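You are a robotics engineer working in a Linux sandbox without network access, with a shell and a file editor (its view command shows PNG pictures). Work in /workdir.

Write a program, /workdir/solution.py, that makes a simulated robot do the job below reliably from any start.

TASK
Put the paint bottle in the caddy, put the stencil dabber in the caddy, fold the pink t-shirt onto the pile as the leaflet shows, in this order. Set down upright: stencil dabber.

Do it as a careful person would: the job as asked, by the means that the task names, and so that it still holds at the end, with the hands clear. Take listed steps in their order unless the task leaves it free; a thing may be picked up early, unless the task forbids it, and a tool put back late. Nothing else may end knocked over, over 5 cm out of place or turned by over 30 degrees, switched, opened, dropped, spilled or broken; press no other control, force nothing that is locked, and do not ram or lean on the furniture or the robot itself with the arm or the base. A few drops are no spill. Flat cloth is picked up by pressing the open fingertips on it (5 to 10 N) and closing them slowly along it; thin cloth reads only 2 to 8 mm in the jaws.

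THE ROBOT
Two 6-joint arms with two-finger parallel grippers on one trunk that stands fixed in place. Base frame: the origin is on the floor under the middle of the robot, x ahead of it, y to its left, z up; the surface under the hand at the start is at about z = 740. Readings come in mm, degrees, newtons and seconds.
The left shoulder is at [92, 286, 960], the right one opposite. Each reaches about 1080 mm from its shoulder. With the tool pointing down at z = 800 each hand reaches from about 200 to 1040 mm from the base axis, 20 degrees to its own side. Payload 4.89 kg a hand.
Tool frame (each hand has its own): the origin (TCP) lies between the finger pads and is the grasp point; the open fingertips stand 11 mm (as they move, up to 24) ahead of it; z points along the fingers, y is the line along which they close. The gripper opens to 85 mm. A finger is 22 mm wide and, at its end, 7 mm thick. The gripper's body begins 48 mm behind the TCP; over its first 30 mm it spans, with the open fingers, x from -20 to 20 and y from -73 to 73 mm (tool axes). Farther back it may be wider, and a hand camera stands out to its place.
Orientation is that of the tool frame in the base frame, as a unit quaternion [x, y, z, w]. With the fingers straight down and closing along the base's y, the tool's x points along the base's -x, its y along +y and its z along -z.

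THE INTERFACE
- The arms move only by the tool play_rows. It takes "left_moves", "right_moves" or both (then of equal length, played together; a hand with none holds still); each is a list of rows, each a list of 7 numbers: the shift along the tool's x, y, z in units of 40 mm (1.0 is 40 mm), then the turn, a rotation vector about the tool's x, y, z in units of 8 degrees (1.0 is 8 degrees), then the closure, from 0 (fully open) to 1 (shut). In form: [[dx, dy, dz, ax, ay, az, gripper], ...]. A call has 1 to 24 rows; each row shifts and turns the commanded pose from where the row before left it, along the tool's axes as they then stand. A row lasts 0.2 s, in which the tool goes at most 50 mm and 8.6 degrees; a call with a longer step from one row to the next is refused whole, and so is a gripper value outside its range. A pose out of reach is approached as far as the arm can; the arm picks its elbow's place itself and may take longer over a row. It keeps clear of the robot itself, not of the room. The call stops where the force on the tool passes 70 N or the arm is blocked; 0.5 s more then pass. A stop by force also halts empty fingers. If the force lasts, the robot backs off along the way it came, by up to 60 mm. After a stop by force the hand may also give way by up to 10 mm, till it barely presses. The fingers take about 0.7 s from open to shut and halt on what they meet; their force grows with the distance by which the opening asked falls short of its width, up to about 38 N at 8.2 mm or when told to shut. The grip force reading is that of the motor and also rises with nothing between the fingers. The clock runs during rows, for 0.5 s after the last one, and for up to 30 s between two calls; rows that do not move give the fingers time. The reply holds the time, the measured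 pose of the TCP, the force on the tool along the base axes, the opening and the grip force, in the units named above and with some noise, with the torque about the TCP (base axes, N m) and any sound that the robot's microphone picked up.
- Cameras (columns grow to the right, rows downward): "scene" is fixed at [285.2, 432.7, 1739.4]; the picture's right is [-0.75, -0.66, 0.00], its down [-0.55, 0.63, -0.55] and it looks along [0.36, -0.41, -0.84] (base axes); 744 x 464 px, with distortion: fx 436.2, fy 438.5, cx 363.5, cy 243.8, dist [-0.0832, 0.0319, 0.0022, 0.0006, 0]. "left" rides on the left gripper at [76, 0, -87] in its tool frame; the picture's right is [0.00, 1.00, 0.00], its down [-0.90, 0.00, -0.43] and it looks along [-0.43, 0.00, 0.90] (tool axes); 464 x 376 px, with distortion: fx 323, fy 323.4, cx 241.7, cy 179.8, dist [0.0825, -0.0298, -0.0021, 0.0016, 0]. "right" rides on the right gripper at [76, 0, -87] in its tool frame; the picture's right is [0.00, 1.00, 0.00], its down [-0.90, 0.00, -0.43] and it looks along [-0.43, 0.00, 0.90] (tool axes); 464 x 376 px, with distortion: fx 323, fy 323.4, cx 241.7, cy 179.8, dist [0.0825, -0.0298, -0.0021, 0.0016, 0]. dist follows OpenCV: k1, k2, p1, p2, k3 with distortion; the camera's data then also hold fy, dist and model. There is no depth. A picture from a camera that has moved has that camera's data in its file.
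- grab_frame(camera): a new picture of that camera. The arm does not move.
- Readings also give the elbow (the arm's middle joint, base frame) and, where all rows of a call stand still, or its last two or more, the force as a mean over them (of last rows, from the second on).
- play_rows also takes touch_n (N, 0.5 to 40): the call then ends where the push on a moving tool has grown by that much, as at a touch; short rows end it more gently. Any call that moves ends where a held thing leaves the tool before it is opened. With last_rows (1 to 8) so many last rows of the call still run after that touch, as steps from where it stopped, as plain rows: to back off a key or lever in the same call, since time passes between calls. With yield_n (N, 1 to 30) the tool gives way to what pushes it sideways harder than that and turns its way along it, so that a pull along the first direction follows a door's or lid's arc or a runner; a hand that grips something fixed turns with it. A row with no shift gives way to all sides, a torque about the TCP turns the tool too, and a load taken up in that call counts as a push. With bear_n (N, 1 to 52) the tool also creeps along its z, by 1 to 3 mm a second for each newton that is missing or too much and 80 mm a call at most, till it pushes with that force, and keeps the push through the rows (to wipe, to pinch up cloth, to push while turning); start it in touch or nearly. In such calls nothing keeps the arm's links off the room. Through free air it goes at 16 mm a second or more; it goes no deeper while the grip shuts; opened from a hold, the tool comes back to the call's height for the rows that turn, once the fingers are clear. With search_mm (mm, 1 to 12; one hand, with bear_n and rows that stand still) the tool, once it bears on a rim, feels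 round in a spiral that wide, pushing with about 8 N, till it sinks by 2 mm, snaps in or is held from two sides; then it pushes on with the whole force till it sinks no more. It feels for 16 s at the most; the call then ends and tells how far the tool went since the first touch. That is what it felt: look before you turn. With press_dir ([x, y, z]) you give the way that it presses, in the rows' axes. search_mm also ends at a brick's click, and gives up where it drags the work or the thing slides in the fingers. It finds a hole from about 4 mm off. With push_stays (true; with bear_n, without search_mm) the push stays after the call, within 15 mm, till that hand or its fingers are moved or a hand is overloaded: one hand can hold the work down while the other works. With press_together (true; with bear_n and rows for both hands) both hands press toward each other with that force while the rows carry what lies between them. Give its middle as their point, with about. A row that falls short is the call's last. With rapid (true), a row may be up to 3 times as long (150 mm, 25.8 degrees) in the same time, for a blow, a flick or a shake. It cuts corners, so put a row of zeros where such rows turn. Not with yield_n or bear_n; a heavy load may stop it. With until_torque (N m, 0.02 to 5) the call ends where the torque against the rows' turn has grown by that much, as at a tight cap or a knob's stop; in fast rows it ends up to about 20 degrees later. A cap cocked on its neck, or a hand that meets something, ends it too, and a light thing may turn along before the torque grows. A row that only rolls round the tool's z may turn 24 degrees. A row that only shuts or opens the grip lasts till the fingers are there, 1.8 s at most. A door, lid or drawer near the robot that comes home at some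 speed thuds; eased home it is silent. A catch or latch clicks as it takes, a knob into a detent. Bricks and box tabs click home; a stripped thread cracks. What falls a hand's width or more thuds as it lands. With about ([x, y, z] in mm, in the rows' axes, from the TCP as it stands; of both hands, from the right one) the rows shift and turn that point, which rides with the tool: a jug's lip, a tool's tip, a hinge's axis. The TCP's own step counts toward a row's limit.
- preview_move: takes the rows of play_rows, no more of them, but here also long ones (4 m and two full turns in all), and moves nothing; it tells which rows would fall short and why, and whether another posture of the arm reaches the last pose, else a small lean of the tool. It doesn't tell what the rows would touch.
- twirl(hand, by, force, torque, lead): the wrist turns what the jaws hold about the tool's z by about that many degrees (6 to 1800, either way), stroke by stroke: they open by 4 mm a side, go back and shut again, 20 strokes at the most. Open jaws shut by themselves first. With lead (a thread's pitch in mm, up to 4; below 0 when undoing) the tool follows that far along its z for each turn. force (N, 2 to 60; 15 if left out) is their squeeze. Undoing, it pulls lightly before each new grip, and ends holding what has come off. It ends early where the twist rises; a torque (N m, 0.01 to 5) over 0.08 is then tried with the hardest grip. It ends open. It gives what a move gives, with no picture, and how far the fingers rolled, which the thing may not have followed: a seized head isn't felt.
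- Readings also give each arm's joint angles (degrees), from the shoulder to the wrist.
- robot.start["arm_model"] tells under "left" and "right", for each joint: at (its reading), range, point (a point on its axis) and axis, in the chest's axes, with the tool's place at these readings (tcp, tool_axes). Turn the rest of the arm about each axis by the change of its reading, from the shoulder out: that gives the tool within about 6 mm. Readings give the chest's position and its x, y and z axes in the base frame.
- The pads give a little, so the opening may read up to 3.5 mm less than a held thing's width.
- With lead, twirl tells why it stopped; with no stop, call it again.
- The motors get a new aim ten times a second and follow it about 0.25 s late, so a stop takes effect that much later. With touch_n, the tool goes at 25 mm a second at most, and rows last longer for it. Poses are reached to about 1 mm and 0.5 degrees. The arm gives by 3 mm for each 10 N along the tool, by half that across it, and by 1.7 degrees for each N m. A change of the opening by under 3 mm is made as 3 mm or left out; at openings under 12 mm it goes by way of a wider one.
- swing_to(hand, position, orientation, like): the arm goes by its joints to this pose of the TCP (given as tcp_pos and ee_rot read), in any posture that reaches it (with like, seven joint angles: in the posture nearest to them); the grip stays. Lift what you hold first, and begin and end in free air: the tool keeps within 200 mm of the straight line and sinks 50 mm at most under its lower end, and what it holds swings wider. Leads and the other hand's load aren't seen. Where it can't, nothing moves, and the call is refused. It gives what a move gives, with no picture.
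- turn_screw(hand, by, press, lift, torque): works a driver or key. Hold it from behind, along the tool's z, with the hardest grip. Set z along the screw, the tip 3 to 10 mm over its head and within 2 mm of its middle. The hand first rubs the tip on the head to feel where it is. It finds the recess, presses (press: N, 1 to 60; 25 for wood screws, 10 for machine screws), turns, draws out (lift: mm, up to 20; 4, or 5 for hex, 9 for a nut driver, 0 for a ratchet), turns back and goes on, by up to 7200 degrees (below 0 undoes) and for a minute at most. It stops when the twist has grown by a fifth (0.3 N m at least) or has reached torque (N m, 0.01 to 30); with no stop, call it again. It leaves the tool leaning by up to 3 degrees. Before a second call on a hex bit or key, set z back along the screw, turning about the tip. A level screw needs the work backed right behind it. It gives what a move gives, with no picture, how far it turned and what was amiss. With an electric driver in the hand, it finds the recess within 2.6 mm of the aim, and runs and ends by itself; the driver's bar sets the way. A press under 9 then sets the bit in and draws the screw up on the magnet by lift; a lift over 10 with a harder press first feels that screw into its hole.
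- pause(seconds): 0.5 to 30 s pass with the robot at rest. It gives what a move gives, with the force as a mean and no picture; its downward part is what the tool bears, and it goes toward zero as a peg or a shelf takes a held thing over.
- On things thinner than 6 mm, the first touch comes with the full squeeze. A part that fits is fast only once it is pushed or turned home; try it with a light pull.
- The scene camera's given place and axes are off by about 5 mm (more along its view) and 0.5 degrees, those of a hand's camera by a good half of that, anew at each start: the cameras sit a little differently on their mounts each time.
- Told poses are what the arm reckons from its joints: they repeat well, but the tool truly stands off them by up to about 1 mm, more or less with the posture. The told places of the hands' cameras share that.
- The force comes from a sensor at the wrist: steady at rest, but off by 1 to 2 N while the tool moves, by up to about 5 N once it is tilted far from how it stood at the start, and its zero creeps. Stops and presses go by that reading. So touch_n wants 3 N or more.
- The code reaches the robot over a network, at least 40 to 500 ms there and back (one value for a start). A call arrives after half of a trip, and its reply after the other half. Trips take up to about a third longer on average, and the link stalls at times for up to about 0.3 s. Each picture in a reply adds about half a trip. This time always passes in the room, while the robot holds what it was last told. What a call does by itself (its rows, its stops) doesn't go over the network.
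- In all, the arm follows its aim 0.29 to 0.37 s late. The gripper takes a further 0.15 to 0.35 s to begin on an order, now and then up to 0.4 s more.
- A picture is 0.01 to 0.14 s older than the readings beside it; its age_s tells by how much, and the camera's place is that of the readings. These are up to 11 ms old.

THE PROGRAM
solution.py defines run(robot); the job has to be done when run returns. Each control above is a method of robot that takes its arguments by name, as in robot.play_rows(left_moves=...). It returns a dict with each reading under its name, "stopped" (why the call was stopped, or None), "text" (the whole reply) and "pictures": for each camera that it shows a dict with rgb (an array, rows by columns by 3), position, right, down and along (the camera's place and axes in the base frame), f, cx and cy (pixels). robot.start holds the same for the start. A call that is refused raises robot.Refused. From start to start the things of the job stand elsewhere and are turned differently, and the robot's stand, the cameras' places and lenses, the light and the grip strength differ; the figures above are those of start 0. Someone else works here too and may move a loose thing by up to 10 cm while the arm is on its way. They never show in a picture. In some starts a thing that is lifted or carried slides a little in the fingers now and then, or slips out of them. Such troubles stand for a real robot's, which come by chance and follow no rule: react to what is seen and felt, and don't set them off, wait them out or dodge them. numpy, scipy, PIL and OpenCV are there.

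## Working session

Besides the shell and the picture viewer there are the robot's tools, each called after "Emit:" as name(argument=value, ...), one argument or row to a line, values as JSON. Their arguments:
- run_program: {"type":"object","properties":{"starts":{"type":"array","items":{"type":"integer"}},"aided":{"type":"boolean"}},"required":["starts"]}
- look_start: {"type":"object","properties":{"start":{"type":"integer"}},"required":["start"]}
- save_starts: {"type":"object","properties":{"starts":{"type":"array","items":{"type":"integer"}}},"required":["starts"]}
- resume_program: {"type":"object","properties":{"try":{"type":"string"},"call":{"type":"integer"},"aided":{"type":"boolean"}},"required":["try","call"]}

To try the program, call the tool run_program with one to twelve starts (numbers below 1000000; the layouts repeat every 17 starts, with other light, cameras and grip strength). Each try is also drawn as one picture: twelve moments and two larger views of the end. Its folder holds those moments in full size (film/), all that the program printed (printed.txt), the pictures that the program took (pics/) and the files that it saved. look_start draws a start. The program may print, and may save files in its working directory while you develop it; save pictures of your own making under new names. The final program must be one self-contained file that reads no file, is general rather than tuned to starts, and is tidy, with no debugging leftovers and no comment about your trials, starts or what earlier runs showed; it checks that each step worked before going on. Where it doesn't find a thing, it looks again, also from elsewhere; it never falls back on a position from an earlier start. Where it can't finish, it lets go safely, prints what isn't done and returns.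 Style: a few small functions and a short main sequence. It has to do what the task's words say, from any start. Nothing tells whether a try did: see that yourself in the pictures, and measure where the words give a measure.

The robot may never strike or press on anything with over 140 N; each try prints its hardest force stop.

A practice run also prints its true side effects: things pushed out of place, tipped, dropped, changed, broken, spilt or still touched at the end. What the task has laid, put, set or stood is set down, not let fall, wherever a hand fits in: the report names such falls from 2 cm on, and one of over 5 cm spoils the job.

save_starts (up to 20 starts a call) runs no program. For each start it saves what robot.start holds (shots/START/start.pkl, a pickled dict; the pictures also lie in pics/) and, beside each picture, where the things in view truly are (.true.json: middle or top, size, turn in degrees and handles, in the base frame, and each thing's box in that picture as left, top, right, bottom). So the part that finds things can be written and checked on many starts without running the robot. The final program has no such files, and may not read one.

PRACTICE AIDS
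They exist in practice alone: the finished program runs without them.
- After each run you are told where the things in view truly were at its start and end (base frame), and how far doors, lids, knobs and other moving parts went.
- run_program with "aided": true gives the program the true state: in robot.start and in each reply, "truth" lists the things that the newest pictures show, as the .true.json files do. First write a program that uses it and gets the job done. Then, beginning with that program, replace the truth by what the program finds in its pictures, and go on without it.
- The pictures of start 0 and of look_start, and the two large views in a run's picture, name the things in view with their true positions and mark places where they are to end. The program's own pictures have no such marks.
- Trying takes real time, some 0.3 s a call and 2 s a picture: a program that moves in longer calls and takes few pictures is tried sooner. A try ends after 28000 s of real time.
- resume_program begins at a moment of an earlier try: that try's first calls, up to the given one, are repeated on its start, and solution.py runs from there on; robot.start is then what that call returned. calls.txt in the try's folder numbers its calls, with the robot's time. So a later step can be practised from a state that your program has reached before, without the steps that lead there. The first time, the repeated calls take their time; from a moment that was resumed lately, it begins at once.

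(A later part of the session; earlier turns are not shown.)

Emit:
run_program(
  starts=[0,1,2,3,6,8,10,11,12,13,14,16],
  aided=true,
)

```text
start 0: the program ran to its end; ended at 332 s after 213 calls; force stops 0; side effects: none; picture: runs/055_start0/film.png
truly, at the start (base frame, mm): paint bottle middle [562.0, 117.0, 782.0], turned -47.0 degrees; caddy top [738.0, 243.0, 744.0], turned -56.0 degrees; stencil dabber middle [591.0, 323.0, 768.0], turned 76.0 degrees; pink t-shirt middle [752.0, -125.0, 742.0], its own corners (two of the hem, then the upper outer ends) [[526.0, -298.0, 742.0], [516.0, 35.0, 742.0], [859.0, 130.0, 743.0], [874.0, -374.0, 743.0]], the middle of its top edge [955.0, -119.0, 742.0], 100% lying open; caddy middle [738.0, 243.0, 757.0], turned -56.0 degrees
truly, at the end (base frame, mm): paint bottle middle [763.0, 263.0, 786.0], turned -29.0 degrees; caddy top [738.0, 243.0, 744.0], turned -56.0 degrees; stencil dabber middle [711.0, 228.0, 772.0], turned 53.0 degrees; pink t-shirt middle [627.0, -129.0, 751.0], its own corners (two of the hem, then the upper outer ends) [[741.0, -150.0, 744.0], [732.0, -105.0, 744.0], [653.0, -189.0, 754.0], [643.0, -69.0, 750.0]], the middle of its top edge [736.0, -129.0, 742.0], 26% lying open; caddy middle [738.0, 243.0, 757.0], turned -56.0 degrees; folded green t-shirt middle [691.0, -555.0, 771.0], turned -61.0 degrees; folded green t-shirt middle [694.0, -567.0, 750.0], turned -64.0 degrees
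Not done: fold the pink t-shirt onto the pile (the hands stopped short of the creases).

start 1: the program ran to its end; ended at 455 s after 284 calls; force stops 0; side effects: none; picture: runs/055_start1/film.png
truly, at the start (base frame, mm): paint bottle middle [559.0, 314.0, 782.0], turned -149.0 degrees; caddy top [760.0, 255.0, 744.0], turned -87.0 degrees; stencil dabber middle [444.0, 212.0, 768.0], turned 11.0 degrees; pink t-shirt middle [654.0, -85.0, 742.0], its own corners (two of the hem, then the upper outer ends) [[418.0, -245.0, 742.0], [427.0, 88.0, 742.0], [776.0, 164.0, 743.0], [762.0, -341.0, 743.0]], the middle of its top edge [857.0, -91.0, 742.0], 100% lying open; caddy middle [760.0, 255.0, 757.0], turned -87.0 degrees; folded green t-shirt middle [578.0, -447.0, 771.0], turned -70.0 degrees
truly, at the end (base frame, mm): paint bottle middle [791.0, 256.0, 786.0], turned -150.0 degrees; caddy top [760.0, 255.0, 744.0], turned -87.0 degrees; stencil dabber middle [728.0, 253.0, 772.0], turned 26.0 degrees; pink t-shirt middle [564.0, -455.0, 792.0], its own corners (two of the hem, then the upper outer ends) [[657.0, -384.0, 788.0], [677.0, -445.0, 790.0], [560.0, -393.0, 791.0], [609.0, -507.0, 795.0]], the middle of its top edge [669.0, -414.0, 793.0], 27% lying open
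Done.

start 2: the program ran to its end; ended at 322 s after 206 calls; force stops 0; side effects: none; picture: runs/055_start2/film.png
truly, at the start (base frame, mm): paint bottle middle [561.0, 17.0, 782.0], turned -84.0 degrees; caddy top [627.0, 177.0, 744.0], turned 94.0 degrees; stencil dabber middle [796.0, 16.0, 768.0], turned -172.0 degrees; pink t-shirt middle [775.0, -293.0, 742.0], its own corners (two of the hem, then the upper outer ends) [[551.0, -469.0, 742.0], [537.0, -137.0, 742.0], [879.0, -36.0, 743.0], [901.0, -540.0, 743.0]], the middle of its top edge [978.0, -284.0, 742.0], 100% lying open; caddy middle [627.0, 177.0, 757.0], turned 94.0 degrees
truly, at the end (base frame, mm): paint bottle middle [595.0, 174.0, 786.0], turned -70.0 degrees; caddy top [627.0, 177.0, 744.0], turned 94.0 degrees; stencil dabber middle [656.0, 180.0, 772.0], turned -165.0 degrees; pink t-shirt middle [625.0, -137.0, 751.0], its own corners (two of the hem, then the upper outer ends) [[730.0, -157.0, 744.0], [733.0, -115.0, 744.0], [644.0, -191.0, 755.0], [650.0, -78.0, 750.0]], the middle of its top edge [735.0, -142.0, 742.0], 26% lying open; caddy middle [627.0, 177.0, 757.0], turned 94.0 degrees
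Not done: fold the pink t-shirt onto the pile (the hands stopped short of the creases).

start 3: the program ran to its end; ended at 325 s after 212 calls; force stops 0; side effects: none; picture: runs/055_start3/film.png
truly, at the start (base frame, mm): paint bottle middle [621.0, 167.0, 782.0], turned -135.0 degrees; caddy top [819.0, 219.0, 744.0], turned -90.0 degrees; stencil dabber middle [619.0, 52.0, 768.0], turned 122.0 degrees; pink t-shirt middle [806.0, -191.0, 742.0], its own corners (two of the hem, then the upper outer ends) [[578.0, -362.0, 742.0], [571.0, -29.0, 742.0], [916.0, 64.0, 743.0], [926.0, -441.0, 743.0]], the middle of its top edge [1009.0, -187.0, 742.0], 100% lying open; caddy middle [819.0, 219.0, 757.0], turned -90.0 degrees
truly, at the end (base frame, mm): paint bottle middle [850.0, 219.0, 786.0], turned -125.0 degrees; caddy top [819.0, 219.0, 744.0], turned -90.0 degrees; stencil dabber middle [788.0, 218.0, 772.0], turned 139.0 degrees; pink t-shirt middle [676.0, -132.0, 751.0], its own corners (two of the hem, then the upper outer ends) [[784.0, -155.0, 745.0], [784.0, -113.0, 744.0], [687.0, -185.0, 754.0], [696.0, -67.0, 749.0]], the middle of its top edge [784.0, -132.0, 742.0], 27% lying open; caddy middle [819.0, 219.0, 757.0], turned -90.0 degrees
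Not done: fold the pink t-shirt onto the pile (the hands stopped short of the creases).

start 6: the program ran to its end; ended at 473 s after 267 calls; force stops 0; side effects: none; picture: runs/055_start6/film.png
truly, at the start (base frame, mm): paint bottle middle [443.0, 307.0, 782.0], turned 64.0 degrees; caddy top [613.0, 185.0, 744.0], turned -20.0 degrees; stencil dabber middle [474.0, 200.0, 768.0], turned 9.0 degrees; pink t-shirt middle [704.0, -145.0, 742.0], its own corners (two of the hem, then the upper outer ends) [[475.0, -314.0, 742.0], [471.0, 19.0, 742.0], [816.0, 109.0, 743.0], [822.0, -396.0, 743.0]], the middle of its top edge [907.0, -143.0, 742.0], 100% lying open; caddy middle [613.0, 185.0, 757.0], turned -20.0 degrees
truly, at the end (base frame, mm): paint bottle middle [623.0, 212.0, 786.0], turned 59.0 degrees; caddy top [613.0, 184.0, 744.0], turned -20.0 degrees; stencil dabber middle [601.0, 151.0, 772.0], turned 0.0 degrees; pink t-shirt middle [658.0, -562.0, 792.0], its own corners (two of the hem, then the upper outer ends) [[764.0, -517.0, 786.0], [760.0, -581.0, 791.0], [682.0, -504.0, 791.0], [684.0, -620.0, 795.0]], the middle of its top edge [771.0, -545.0, 783.0], 27% lying open; folded green t-shirt middle [674.0, -560.0, 771.0], turned -84.0 degrees; folded green t-shirt middle [676.0, -565.0, 750.0], turned -86.0 degrees; caddy middle [613.0, 184.0, 757.0], turned -20.0 degrees
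Done.

start 8: the program ran to its end; ended at 433 s after 247 calls; force stops 0; side effects: none; picture: runs/055_start8/film.png
truly, at the start (base frame, mm): paint bottle middle [735.0, 200.0, 782.0], turned -16.0 degrees; caddy top [854.0, 248.0, 744.0], turned -109.0 degrees; stencil dabber middle [746.0, 131.0, 768.0], turned 115.0 degrees; pink t-shirt middle [850.0, -121.0, 742.0], its own corners (two of the hem, then the upper outer ends) [[608.0, -271.0, 742.0], [630.0, 61.0, 742.0], [982.0, 123.0, 743.0], [947.0, -380.0, 743.0]], the middle of its top edge [1052.0, -134.0, 742.0], 100% lying open; caddy middle [854.0, 248.0, 757.0], turned -109.0 degrees
truly, at the end (base frame, mm): paint bottle middle [881.0, 238.0, 786.0], turned -64.0 degrees; caddy top [854.0, 248.0, 744.0], turned -109.0 degrees; stencil dabber middle [824.0, 258.0, 772.0], turned -147.0 degrees; pink t-shirt middle [797.0, -586.0, 793.0], its own corners (two of the hem, then the upper outer ends) [[882.0, -508.0, 788.0], [902.0, -564.0, 790.0], [790.0, -530.0, 801.0], [843.0, -635.0, 796.0]], the middle of its top edge [908.0, -558.0, 790.0], 27% lying open; folded green t-shirt middle [810.0, -580.0, 771.0], turned -72.0 degrees; folded green t-shirt middle [812.0, -584.0, 750.0], turned -75.0 degrees
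Done.

start 10: the program ran to its end; ended at 453 s after 240 calls; force stops 0; side effects: none; picture: runs/055_start10/film.png
truly, at the start (base frame, mm): paint bottle middle [563.0, 127.0, 782.0], turned 119.0 degrees; caddy top [783.0, 219.0, 744.0], turned -65.0 degrees; stencil dabber middle [622.0, 68.0, 768.0], turned -89.0 degrees; pink t-shirt middle [776.0, -130.0, 742.0], its own corners (two of the hem, then the upper outer ends) [[544.0, -297.0, 742.0], [545.0, 36.0, 742.0], [891.0, 122.0, 743.0], [891.0, -383.0, 743.0]], the middle of its top edge [979.0, -130.0, 742.0], 100% lying open; caddy middle [783.0, 219.0, 757.0], turned -65.0 degrees
truly, at the end (base frame, mm): paint bottle middle [812.0, 232.0, 786.0], turned 150.0 degrees; caddy top [783.0, 219.0, 744.0], turned -65.0 degrees; stencil dabber middle [754.0, 207.0, 772.0], turned -74.0 degrees; pink t-shirt middle [784.0, -555.0, 792.0], its own corners (two of the hem, then the upper outer ends) [[874.0, -487.0, 788.0], [890.0, -549.0, 789.0], [796.0, -492.0, 791.0], [825.0, -608.0, 796.0]], the middle of its top edge [896.0, -531.0, 786.0], 28% lying open; folded green t-shirt middle [798.0, -553.0, 771.0], turned -76.0 degrees; folded green t-shirt middle [800.0, -555.0, 750.0], turned -79.0 degrees
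Done.

start 11: the program ran to its end; ended at 402 s after 237 calls; force stops 0; side effects: none; picture: runs/055_start11/film.png
truly, at the start (base frame, mm): paint bottle middle [556.0, 208.0, 782.0], turned -26.0 degrees; caddy top [812.0, 269.0, 744.0], turned 0.0 degrees; stencil dabber middle [709.0, 233.0, 768.0], turned 176.0 degrees; pink t-shirt middle [798.0, -126.0, 742.0], its own corners (two of the hem, then the upper outer ends) [[565.0, -291.0, 742.0], [568.0, 42.0, 742.0], [915.0, 125.0, 743.0], [911.0, -380.0, 743.0]], the middle of its top edge [1001.0, -128.0, 742.0], 100% lying open; caddy middle [812.0, 269.0, 757.0], turned 0.0 degrees
truly, at the end (base frame, mm): paint bottle middle [812.0, 301.0, 786.0], turned -10.0 degrees; caddy top [812.0, 269.0, 744.0], turned 0.0 degrees; stencil dabber middle [810.0, 238.0, 772.0], turned 162.0 degrees; pink t-shirt middle [664.0, -526.0, 792.0], its own corners (two of the hem, then the upper outer ends) [[754.0, -458.0, 788.0], [772.0, -518.0, 789.0], [673.0, -460.0, 792.0], [707.0, -580.0, 796.0]], the middle of its top edge [774.0, -498.0, 787.0], 28% lying open; folded green t-shirt middle [675.0, -524.0, 771.0], turned -74.0 degrees; folded green t-shirt middle [677.0, -527.0, 750.0], turned -77.0 degrees
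Done.

start 12: the program ran to its end; ended at 405 s after 217 calls; force stops 0; side effects: none; picture: runs/055_start12/film.png
truly, at the start (base frame, mm): paint bottle middle [727.0, 120.0, 782.0], turned 29.0 degrees; caddy top [929.0, 136.0, 744.0], turned -121.0 degrees; stencil dabber middle [638.0, 185.0, 768.0], turned 38.0 degrees; pink t-shirt middle [807.0, -239.0, 742.0], its own corners (two of the hem, then the upper outer ends) [[565.0, -390.0, 742.0], [587.0, -57.0, 742.0], [938.0, 6.0, 743.0], [905.0, -498.0, 743.0]], the middle of its top edge [1009.0, -252.0, 742.0], 100% lying open
truly, at the end (base frame, mm): paint bottle middle [953.0, 120.0, 786.0], turned 47.0 degrees; caddy top [929.0, 136.0, 744.0], turned -121.0 degrees; stencil dabber middle [901.0, 153.0, 772.0], turned 44.0 degrees; pink t-shirt middle [676.0, -137.0, 751.0], its own corners (two of the hem, then the upper outer ends) [[788.0, -156.0, 743.0], [788.0, -116.0, 742.0], [692.0, -191.0, 756.0], [696.0, -77.0, 750.0]], the middle of its top edge [781.0, -131.0, 742.0], 26% lying open; caddy middle [929.0, 136.0, 757.0], turned -121.0 degrees
Not done: fold the pink t-shirt onto the pile (the hands stopped short of the creases).

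start 13: the program ran to its end; ended at 414 s after 213 calls; force stops 0; side effects: none; picture: runs/055_start13/film.png
truly, at the start (base frame, mm): paint bottle middle [736.0, 265.0, 782.0], turned 92.0 degrees; caddy top [638.0, 82.0, 744.0], turned -101.0 degrees; stencil dabber middle [507.0, 74.0, 768.0], turned 70.0 degrees; pink t-shirt middle [740.0, -184.0, 742.0], its own corners (two of the hem, then the upper outer ends) [[501.0, -339.0, 742.0], [517.0, -7.0, 742.0], [867.0, 62.0, 743.0], [842.0, -442.0, 743.0]], the middle of its top edge [943.0, -194.0, 742.0], 100% lying open; caddy middle [638.0, 82.0, 757.0], turned -101.0 degrees
truly, at the end (base frame, mm): paint bottle middle [668.0, 77.0, 786.0], turned 75.0 degrees; caddy top [638.0, 82.0, 744.0], turned -101.0 degrees; stencil dabber middle [606.0, 90.0, 772.0], turned 50.0 degrees; pink t-shirt middle [574.0, -150.0, 751.0], its own corners (two of the hem, then the upper outer ends) [[683.0, -189.0, 745.0], [686.0, -128.0, 744.0], [595.0, -205.0, 755.0], [595.0, -89.0, 748.0]], the middle of its top edge [682.0, -146.0, 742.0], 26% lying open; caddy middle [638.0, 82.0, 757.0], turned -101.0 degrees; folded green t-shirt middle [747.0, -562.0, 771.0], turned -86.0 degrees; folded green t-shirt middle [749.0, -569.0, 750.0], turned -89.0 degrees
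Not done: fold the pink t-shirt onto the pile (the hands stopped short of the creases).

start 14: the program ran to its end; ended at 519 s after 265 calls; force stops 0; side effects: none; picture: runs/055_start14/film.png
truly, at the start (base frame, mm): paint bottle middle [590.0, 193.0, 782.0], turned 23.0 degrees; caddy top [786.0, 160.0, 744.0], turned -80.0 degrees; stencil dabber middle [590.0, 97.0, 768.0], turned -157.0 degrees; pink t-shirt middle [775.0, -248.0, 742.0], its own corners (two of the hem, then the upper outer ends) [[544.0, -416.0, 742.0], [543.0, -83.0, 742.0], [889.0, 5.0, 743.0], [891.0, -500.0, 743.0]], the middle of its top edge [978.0, -247.0, 742.0], 100% lying open; caddy middle [786.0, 160.0, 757.0], turned -80.0 degrees
truly, at the end (base frame, mm): paint bottle middle [817.0, 166.0, 786.0], turned 98.0 degrees; caddy top [786.0, 160.0, 744.0], turned -80.0 degrees; stencil dabber middle [754.0, 157.0, 772.0], turned -138.0 degrees; pink t-shirt middle [738.0, -681.0, 792.0], its own corners (two of the hem, then the upper outer ends) [[839.0, -625.0, 788.0], [848.0, -689.0, 789.0], [766.0, -624.0, 793.0], [770.0, -742.0, 797.0]], the middle of its top edge [853.0, -687.0, 791.0], 28% lying open; folded green t-shirt middle [750.0, -681.0, 771.0], turned -89.0 degrees; folded green t-shirt middle [750.0, -690.0, 750.0], turned -91.0 degrees
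Done.

start 16: the program ran to its end; ended at 420 s after 243 calls; force stops 0; side effects: none; picture: runs/055_start16/film.png
truly, at the start (base frame, mm): paint bottle middle [738.0, 209.0, 782.0], turned 51.0 degrees; caddy top [880.0, 299.0, 744.0], turned -43.0 degrees; stencil dabber middle [617.0, 258.0, 768.0], turned -5.0 degrees; pink t-shirt middle [840.0, -117.0, 742.0], its own corners (two of the hem, then the upper outer ends) [[613.0, -289.0, 742.0], [605.0, 44.0, 742.0], [949.0, 138.0, 743.0], [961.0, -367.0, 743.0]], the middle of its top edge [1043.0, -112.0, 742.0], 100% lying open; folded green t-shirt middle [817.0, -545.0, 771.0], turned -80.0 degrees; folded green t-shirt middle [819.0, -547.0, 750.0], turned -83.0 degrees
truly, at the end (base frame, mm): paint bottle middle [897.0, 325.0, 786.0], turned 0.0 degrees; caddy top [880.0, 299.0, 744.0], turned -43.0 degrees; stencil dabber middle [856.0, 279.0, 772.0], turned 0.0 degrees; pink t-shirt middle [805.0, -546.0, 792.0], its own corners (two of the hem, then the upper outer ends) [[907.0, -495.0, 788.0], [917.0, -553.0, 790.0], [800.0, -485.0, 798.0], [838.0, -606.0, 796.0]], the middle of its top edge [918.0, -532.0, 787.0], 26% lying open; folded green t-shirt middle [817.0, -545.0, 771.0], turned -80.0 degrees; folded green t-shirt middle [819.0, -547.0, 750.0], turned -83.0 degrees
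Done.
```

```bash
/workdir/dev/H 055 1
```

```text
0 PRINT Not done: fold the pink t-shirt onto the pile (the hands stopped short of the creases).
1 towed[161,36,2][157,-9,2]n176 
      centre [-5,-2] yaw 0 size 226 181 range [[-118,106],[-93,88]] hem [98,31,48][95,-33,50] top 69
2 PRINT Not done: fold the pink t-shirt onto the pile (the hands stopped short of the creases).
3   !! call 183 stopped in row 11 (left hand): the held thing left the tool; the commanded pose is now the measured one ['stopped in PRINT Not done: fold the pink t-shirt onto the pile (the hands stopped short of the creases).
6 towed[156,23,2][178,-37,7]n168 
      centre [-6,0] yaw -0 size 229 184 range [[-120,107],[-92,92]] hem [97,33,46][85,-30,51] top 68
8 towed[171,42,4][154,2,1]n172 
      centre [-3,0] yaw 1 size 226 191 range [[-115,109],[-95,97]] hem [94,47,48][95,-13,50] top 74
10 towed[169,43,4][156,-1,2]n171 
      centre [-4,2] yaw -0 size 227 189 range [[-117,109],[-92,96]] hem [93,46,48][93,-18,49] top 67
11 towed[172,36,2][157,-2,2]n180 
      centre [-1,1] yaw 0 size 225 188 range [[-114,110],[-92,96]] hem [96,41,48][96,-22,49] top 68
12 PRINT Not done: fold the pink t-shirt onto the pile (the hands stopped short of the creases).
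13 PRINT Not done: fold the pink t-shirt onto the pile (the hands stopped short of the creases).
14 towed[164,52,5][146,4,2]n162 
      centre [-2,0] yaw 1 size 227 196 range [[-115,110],[-95,100]] hem [93,54,48][99,-10,49] top 69
16 towed[156,32,2][156,-7,1]n182 
      centre [-1,1] yaw 0 size 227 180 range [[-114,110],[-87,92]] hem [99,34,48][99,-25,50] top 71
```

View /tmp/m.png

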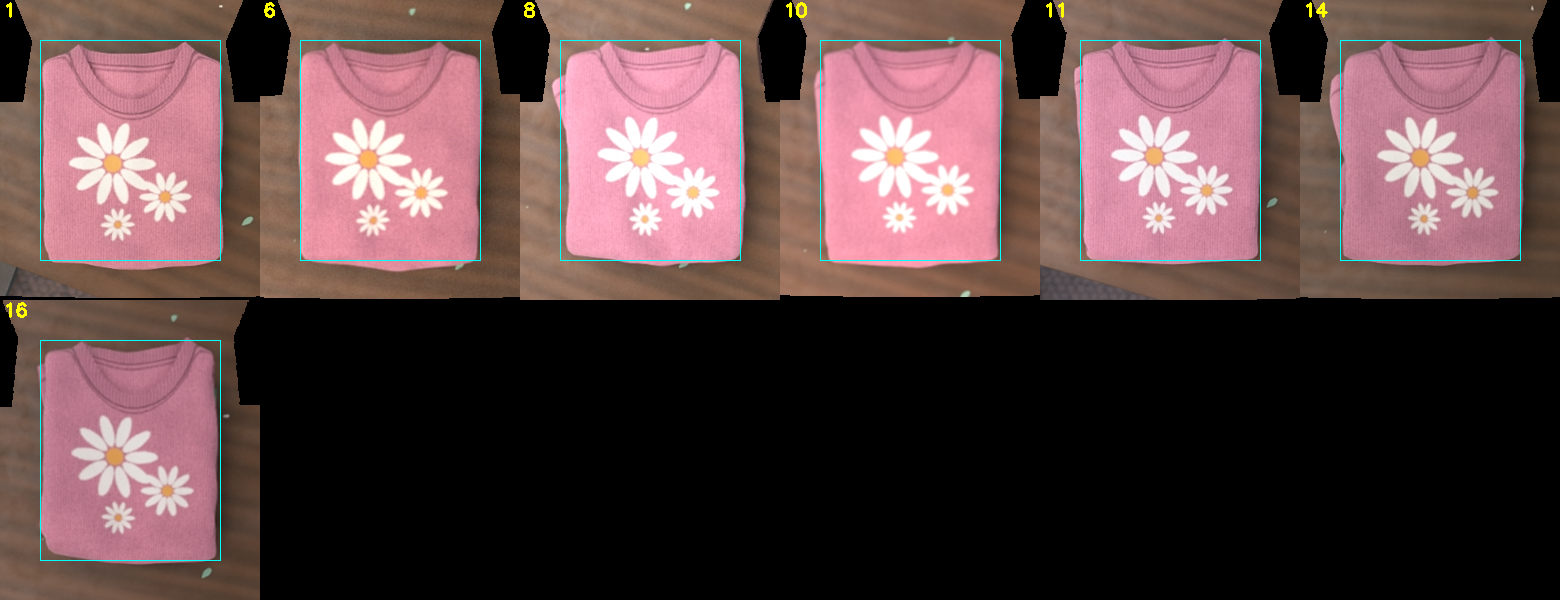

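```bash
cd /workdir; ls dev; ls runs | tail -20
```

```text
H
L
R
S
base.py
build.py
cam.py
dbg.py
e1.py
e2.py
e3.py
e4.py
e5.py
e6.py
e7.py
e8.py
film.py
lib4.py
lib6.py
mk.py
mkres.py
mont.py
p1_core.py
p1_hang.bak
p2_see.py
p3_stow.py
p4_fold.py
p4_foldgrip.bak
p4_hang.bak
p5_main.py
res.py
sub.py
t1.py
t2.py
t3.py
t4.py
t5.py
t6.py
t7.py
v0.py
v1.py
v10.py
v11.py
v12.py
v2.py
v3.py
v4.py
v5.py
v6.py
v7.py
v8.py
v9.py
vis.py
wit.py
047_start3
048_start3
049_start3
050_start3
051_start3
052_start3
053_start3
054_start3
055_start0
055_start1
055_start10
055_start11
055_start12
055_start13
055_start14
055_start16
055_start2
055_start3
055_start6
055_start8
```

```bash
cd /workdir/dev; cat p1_core.py
```

```text
"""Puts the paint bottle and the stencil dabber in the caddy, then folds the pink t-shirt onto the pile.

Lengths are in mm and angles in degrees. All things are found with the two hand cameras.
"""
from collections import namedtuple

import cv2
import numpy as np
from scipy.interpolate import PchipInterpolator
from scipy.optimize import least_squares, minimize
from scipy.spatial.transform import Rotation

TABLE = 740.0
UP = np.array([0.0, 0.0, 1.0])
HANDS = ("left", "right")
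SHOULDER = {"left": np.array([60.0, 420.0, 960.0]), "right": np.array([60.0, -420.0, 960.0])}
REST = {"left": np.array([420.0, 380.0, 1060.0]), "right": np.array([520.0, -380.0, 1060.0])}
TIP = 24.0  # how far the shut fingertips stand ahead of the TCP
SHUT, OPEN = 0.0, 85.0


class Trouble(Exception):
    """A step that could not be done."""


# ---------------------------------------------------------------- geometry

def turn(axis, angle):
    return Rotation.from_rotvec(np.radians(angle) * np.asarray(axis, float)).as_matrix()


def heading(vector):
    return np.degrees(np.arctan2(vector[1], vector[0]))


class Frame:
    """A place on the table: u runs along its heading, v to the left, z up from the table top."""

    def __init__(self, origin, yaw=0.0):
        self.origin, self.yaw = np.array([origin[0], origin[1], TABLE]), yaw
        self.axes = turn(UP, yaw)

    def __call__(self, u=0.0, v=0.0, z=0.0):
        return self.origin + self.axes @ [u, v, z]

    def local(self, points):
        return ((points - self.origin) @ self.axes)[..., :2]


def tool(yaw=0.0, lean=0.0):
    """Fingers down, closing across the heading yaw, with their tips leaning along it."""
    return turn(UP, yaw) @ turn([0, 1, 0], 180 - lean)


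def edge_tool(frame, pitch, splay, roll):
    """Fingers above and below a cloth's near edge, pointing along u and down by pitch."""
    return frame.axes @ turn([0, 1, 0], pitch) @ turn(UP, splay) @ turn([1, 0, 0], roll - 90) @ tool(0, 90)


def on_tips(place, axes, gap=None):
    """The waypoint that brings the middle of the shut fingertips to a place."""
    return place - TIP * axes[:, 2], axes, gap


def in_reach(hand, position, axes):
    """Whether the arm takes this pose with its elbow still bent."""
    wrist = position - 242 * axes[:, 2] - SHOULDER[hand]
    aside = np.degrees(np.arcsin(min(1, 127 / np.hypot(*wrist[:2]))))
    normal = turn(UP, heading(wrist) + (aside if hand == "left" else -aside))[:, 1]
    link = np.cross(axes[:, 2], normal)
    span = wrist - 100 * link / np.linalg.norm(link)
    return np.linalg.norm(span - normal * (span @ normal)) < 803


def reaching(hand, places, yaw):
    """Fingers down and headed along yaw, leaning away from the shoulder as little as reaches all the places."""
    across = turn(UP, heading(places[-1] - SHOULDER[hand]))[:, 1]
    leans = [turn(across, -lean) @ tool(yaw) for lean in range(0, 45, 3)]
    return next((axes for axes in leans if all(in_reach(hand, *on_tips(place, axes)[:2]) for place in places)), leans[-1])


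def curve(count, *knots):
    """Samples of a smooth path through knots (place, angle, ...), slower at both ends."""
    columns = [np.array(column, float) for column in zip(*knots)]
    length = np.r_[0, np.cumsum(np.linalg.norm(np.diff(columns[0], axis=0), axis=1))]
    t = np.arange(1, count + 1) / count
    return zip(*(PchipInterpolator(length, column)((t - 0.11 * np.sin(2 * np.pi * t)) * length[-1]) for column in columns))


# ---------------------------------------------------------------- motion

class Rig:
    """Moves the hands through waypoints (position, axes, gap), where None keeps what was before."""

    def __init__(self, robot):
        self.robot, self.reply = robot, robot.start
        self.aim = {hand: (*self.pose(hand), OPEN) for hand in HANDS}
        self.trim = {hand: np.zeros(6) for hand in HANDS}  # how each camera sits off its told mount
        self.load = {hand: [] for hand in HANDS}  # the convex parts of what each hand carries, in its tool frame

    def pose(self, hand):
        return np.array(self.reply[hand + "_tcp_pos"]), Rotation.from_quat(self.reply[hand + "_ee_rot"]).as_matrix()

    def gap(self, hand):
        return self.reply[hand + "_finger_gap"]

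    def push(self, hand):
        return self.reply[hand + "_contact_force"][2]

    def rows(self, ways, step, swing):
        """The rows that take the hands along their ways together, and where each hand ends."""
        at, rows = {hand: self.aim[hand] for hand in ways}, {hand: [] for hand in ways}
        for goals in zip(*ways.values()):
            goals = {hand: [old if new is None else new for old, new in zip(at[hand], (*goal, None, None, None))]
                     for hand, goal in zip(ways, goals)}
            spins = {hand: Rotation.from_matrix(at[hand][1].T @ goals[hand][1]).as_rotvec() for hand in ways}
            count = int(max(max(np.linalg.norm(goals[hand][0] - at[hand][0]) / step,
                                np.degrees(np.linalg.norm(spins[hand])) / swing) for hand in ways)) + 1
            for hand in ways:
                (start, axes, gap), (end, _, last_gap) = at[hand], goals[hand]
                for k in range(count):
                    now = axes @ Rotation.from_rotvec(spins[hand] * k / count).as_matrix()
                    rows[hand].append([*(now.T @ (end - start) / count / 40), *(np.degrees(spins[hand]) / count / 8),
                                       1 - np.clip(gap + (last_gap - gap) * (k + 1) / count, SHUT, OPEN) / OPEN])
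            at = goals
        return {hand + "_moves": np.array(rows[hand]).tolist() for hand in ways}, at

    def reaches(self, **ways):
        """Whether the hands could go these ways without meeting the robot; nothing moves."""
        return "every row is in reach" in self.robot.preview_move(**self.rows(ways, 1e4, 360)[0])["text"]

    def move(self, step=48.0, touch=None, **ways):
        """Plays the ways at up to step mm a row. Tells whether all hands got to their ends."""
        rows, ends = self.rows(ways, step, 8.4)
        count = len(next(iter(rows.values())))
        for part in np.array_split(np.arange(count), -(-count // 24)):
            played = {name: moves[part[0]:part[-1] + 1] for name, moves in rows.items()}
            self.reply = self.robot.play_rows(**played, **({"touch_n": touch} if touch else {}))
            if self.reply["stopped"] or "short" in self.reply["text"]:
                break
        arrived = not self.reply["stopped"] and all(np.linalg.norm(self.pose(hand)[0] - ends[hand][0]) < 8 for hand in ways)
        for hand in ways:
            pressing = arrived and self.push(hand) > 3
            self.aim[hand] = (*(ends[hand][:2] if pressing else self.pose(hand)), OPEN * (1 - played[hand + "_moves"][-1][6]))
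        return arrived

    def must(self, what, step=48.0, **ways):
        if not self.move(step, **ways):
            raise Trouble(f"the hands stopped short of {what}")

    def grip(self, **gaps):
        self.move(**{hand: [(None, None, gap)] for hand, gap in gaps.items()})

    def rise(self, height, *hands):
        """Lifts the hands until they are at least this high over the table, drawing a stretched arm in."""
        ways = {}
        for hand in hands:
            position, axes = self.pose(hand)
            if position[2] < TABLE + height - 5:
                goals = [Frame(position, heading(position - SHOULDER[hand]))(-back, 0, height) for back in range(0, 100, 10)]
                ways[hand] = [(next((goal for goal in goals if in_reach(hand, goal, axes)), goals[-1]),)]
        if ways:
            self.move(**ways)

    def travel(self, hand, position, axes):
        """Takes a hand high over the table to a pose, by way of its resting place if it cannot go straight."""
        way = [(position, axes, None if self.load[hand] else OPEN), (), ()]
        self.rise(190, hand)
        if not self.move(**{hand: way}):
            self.move(**{hand: [(REST[hand], tool())] + way})

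    def park(self, hand):
        if np.linalg.norm(self.pose(hand)[0] - REST[hand]) > 10:
            self.travel(hand, REST[hand], tool())
```

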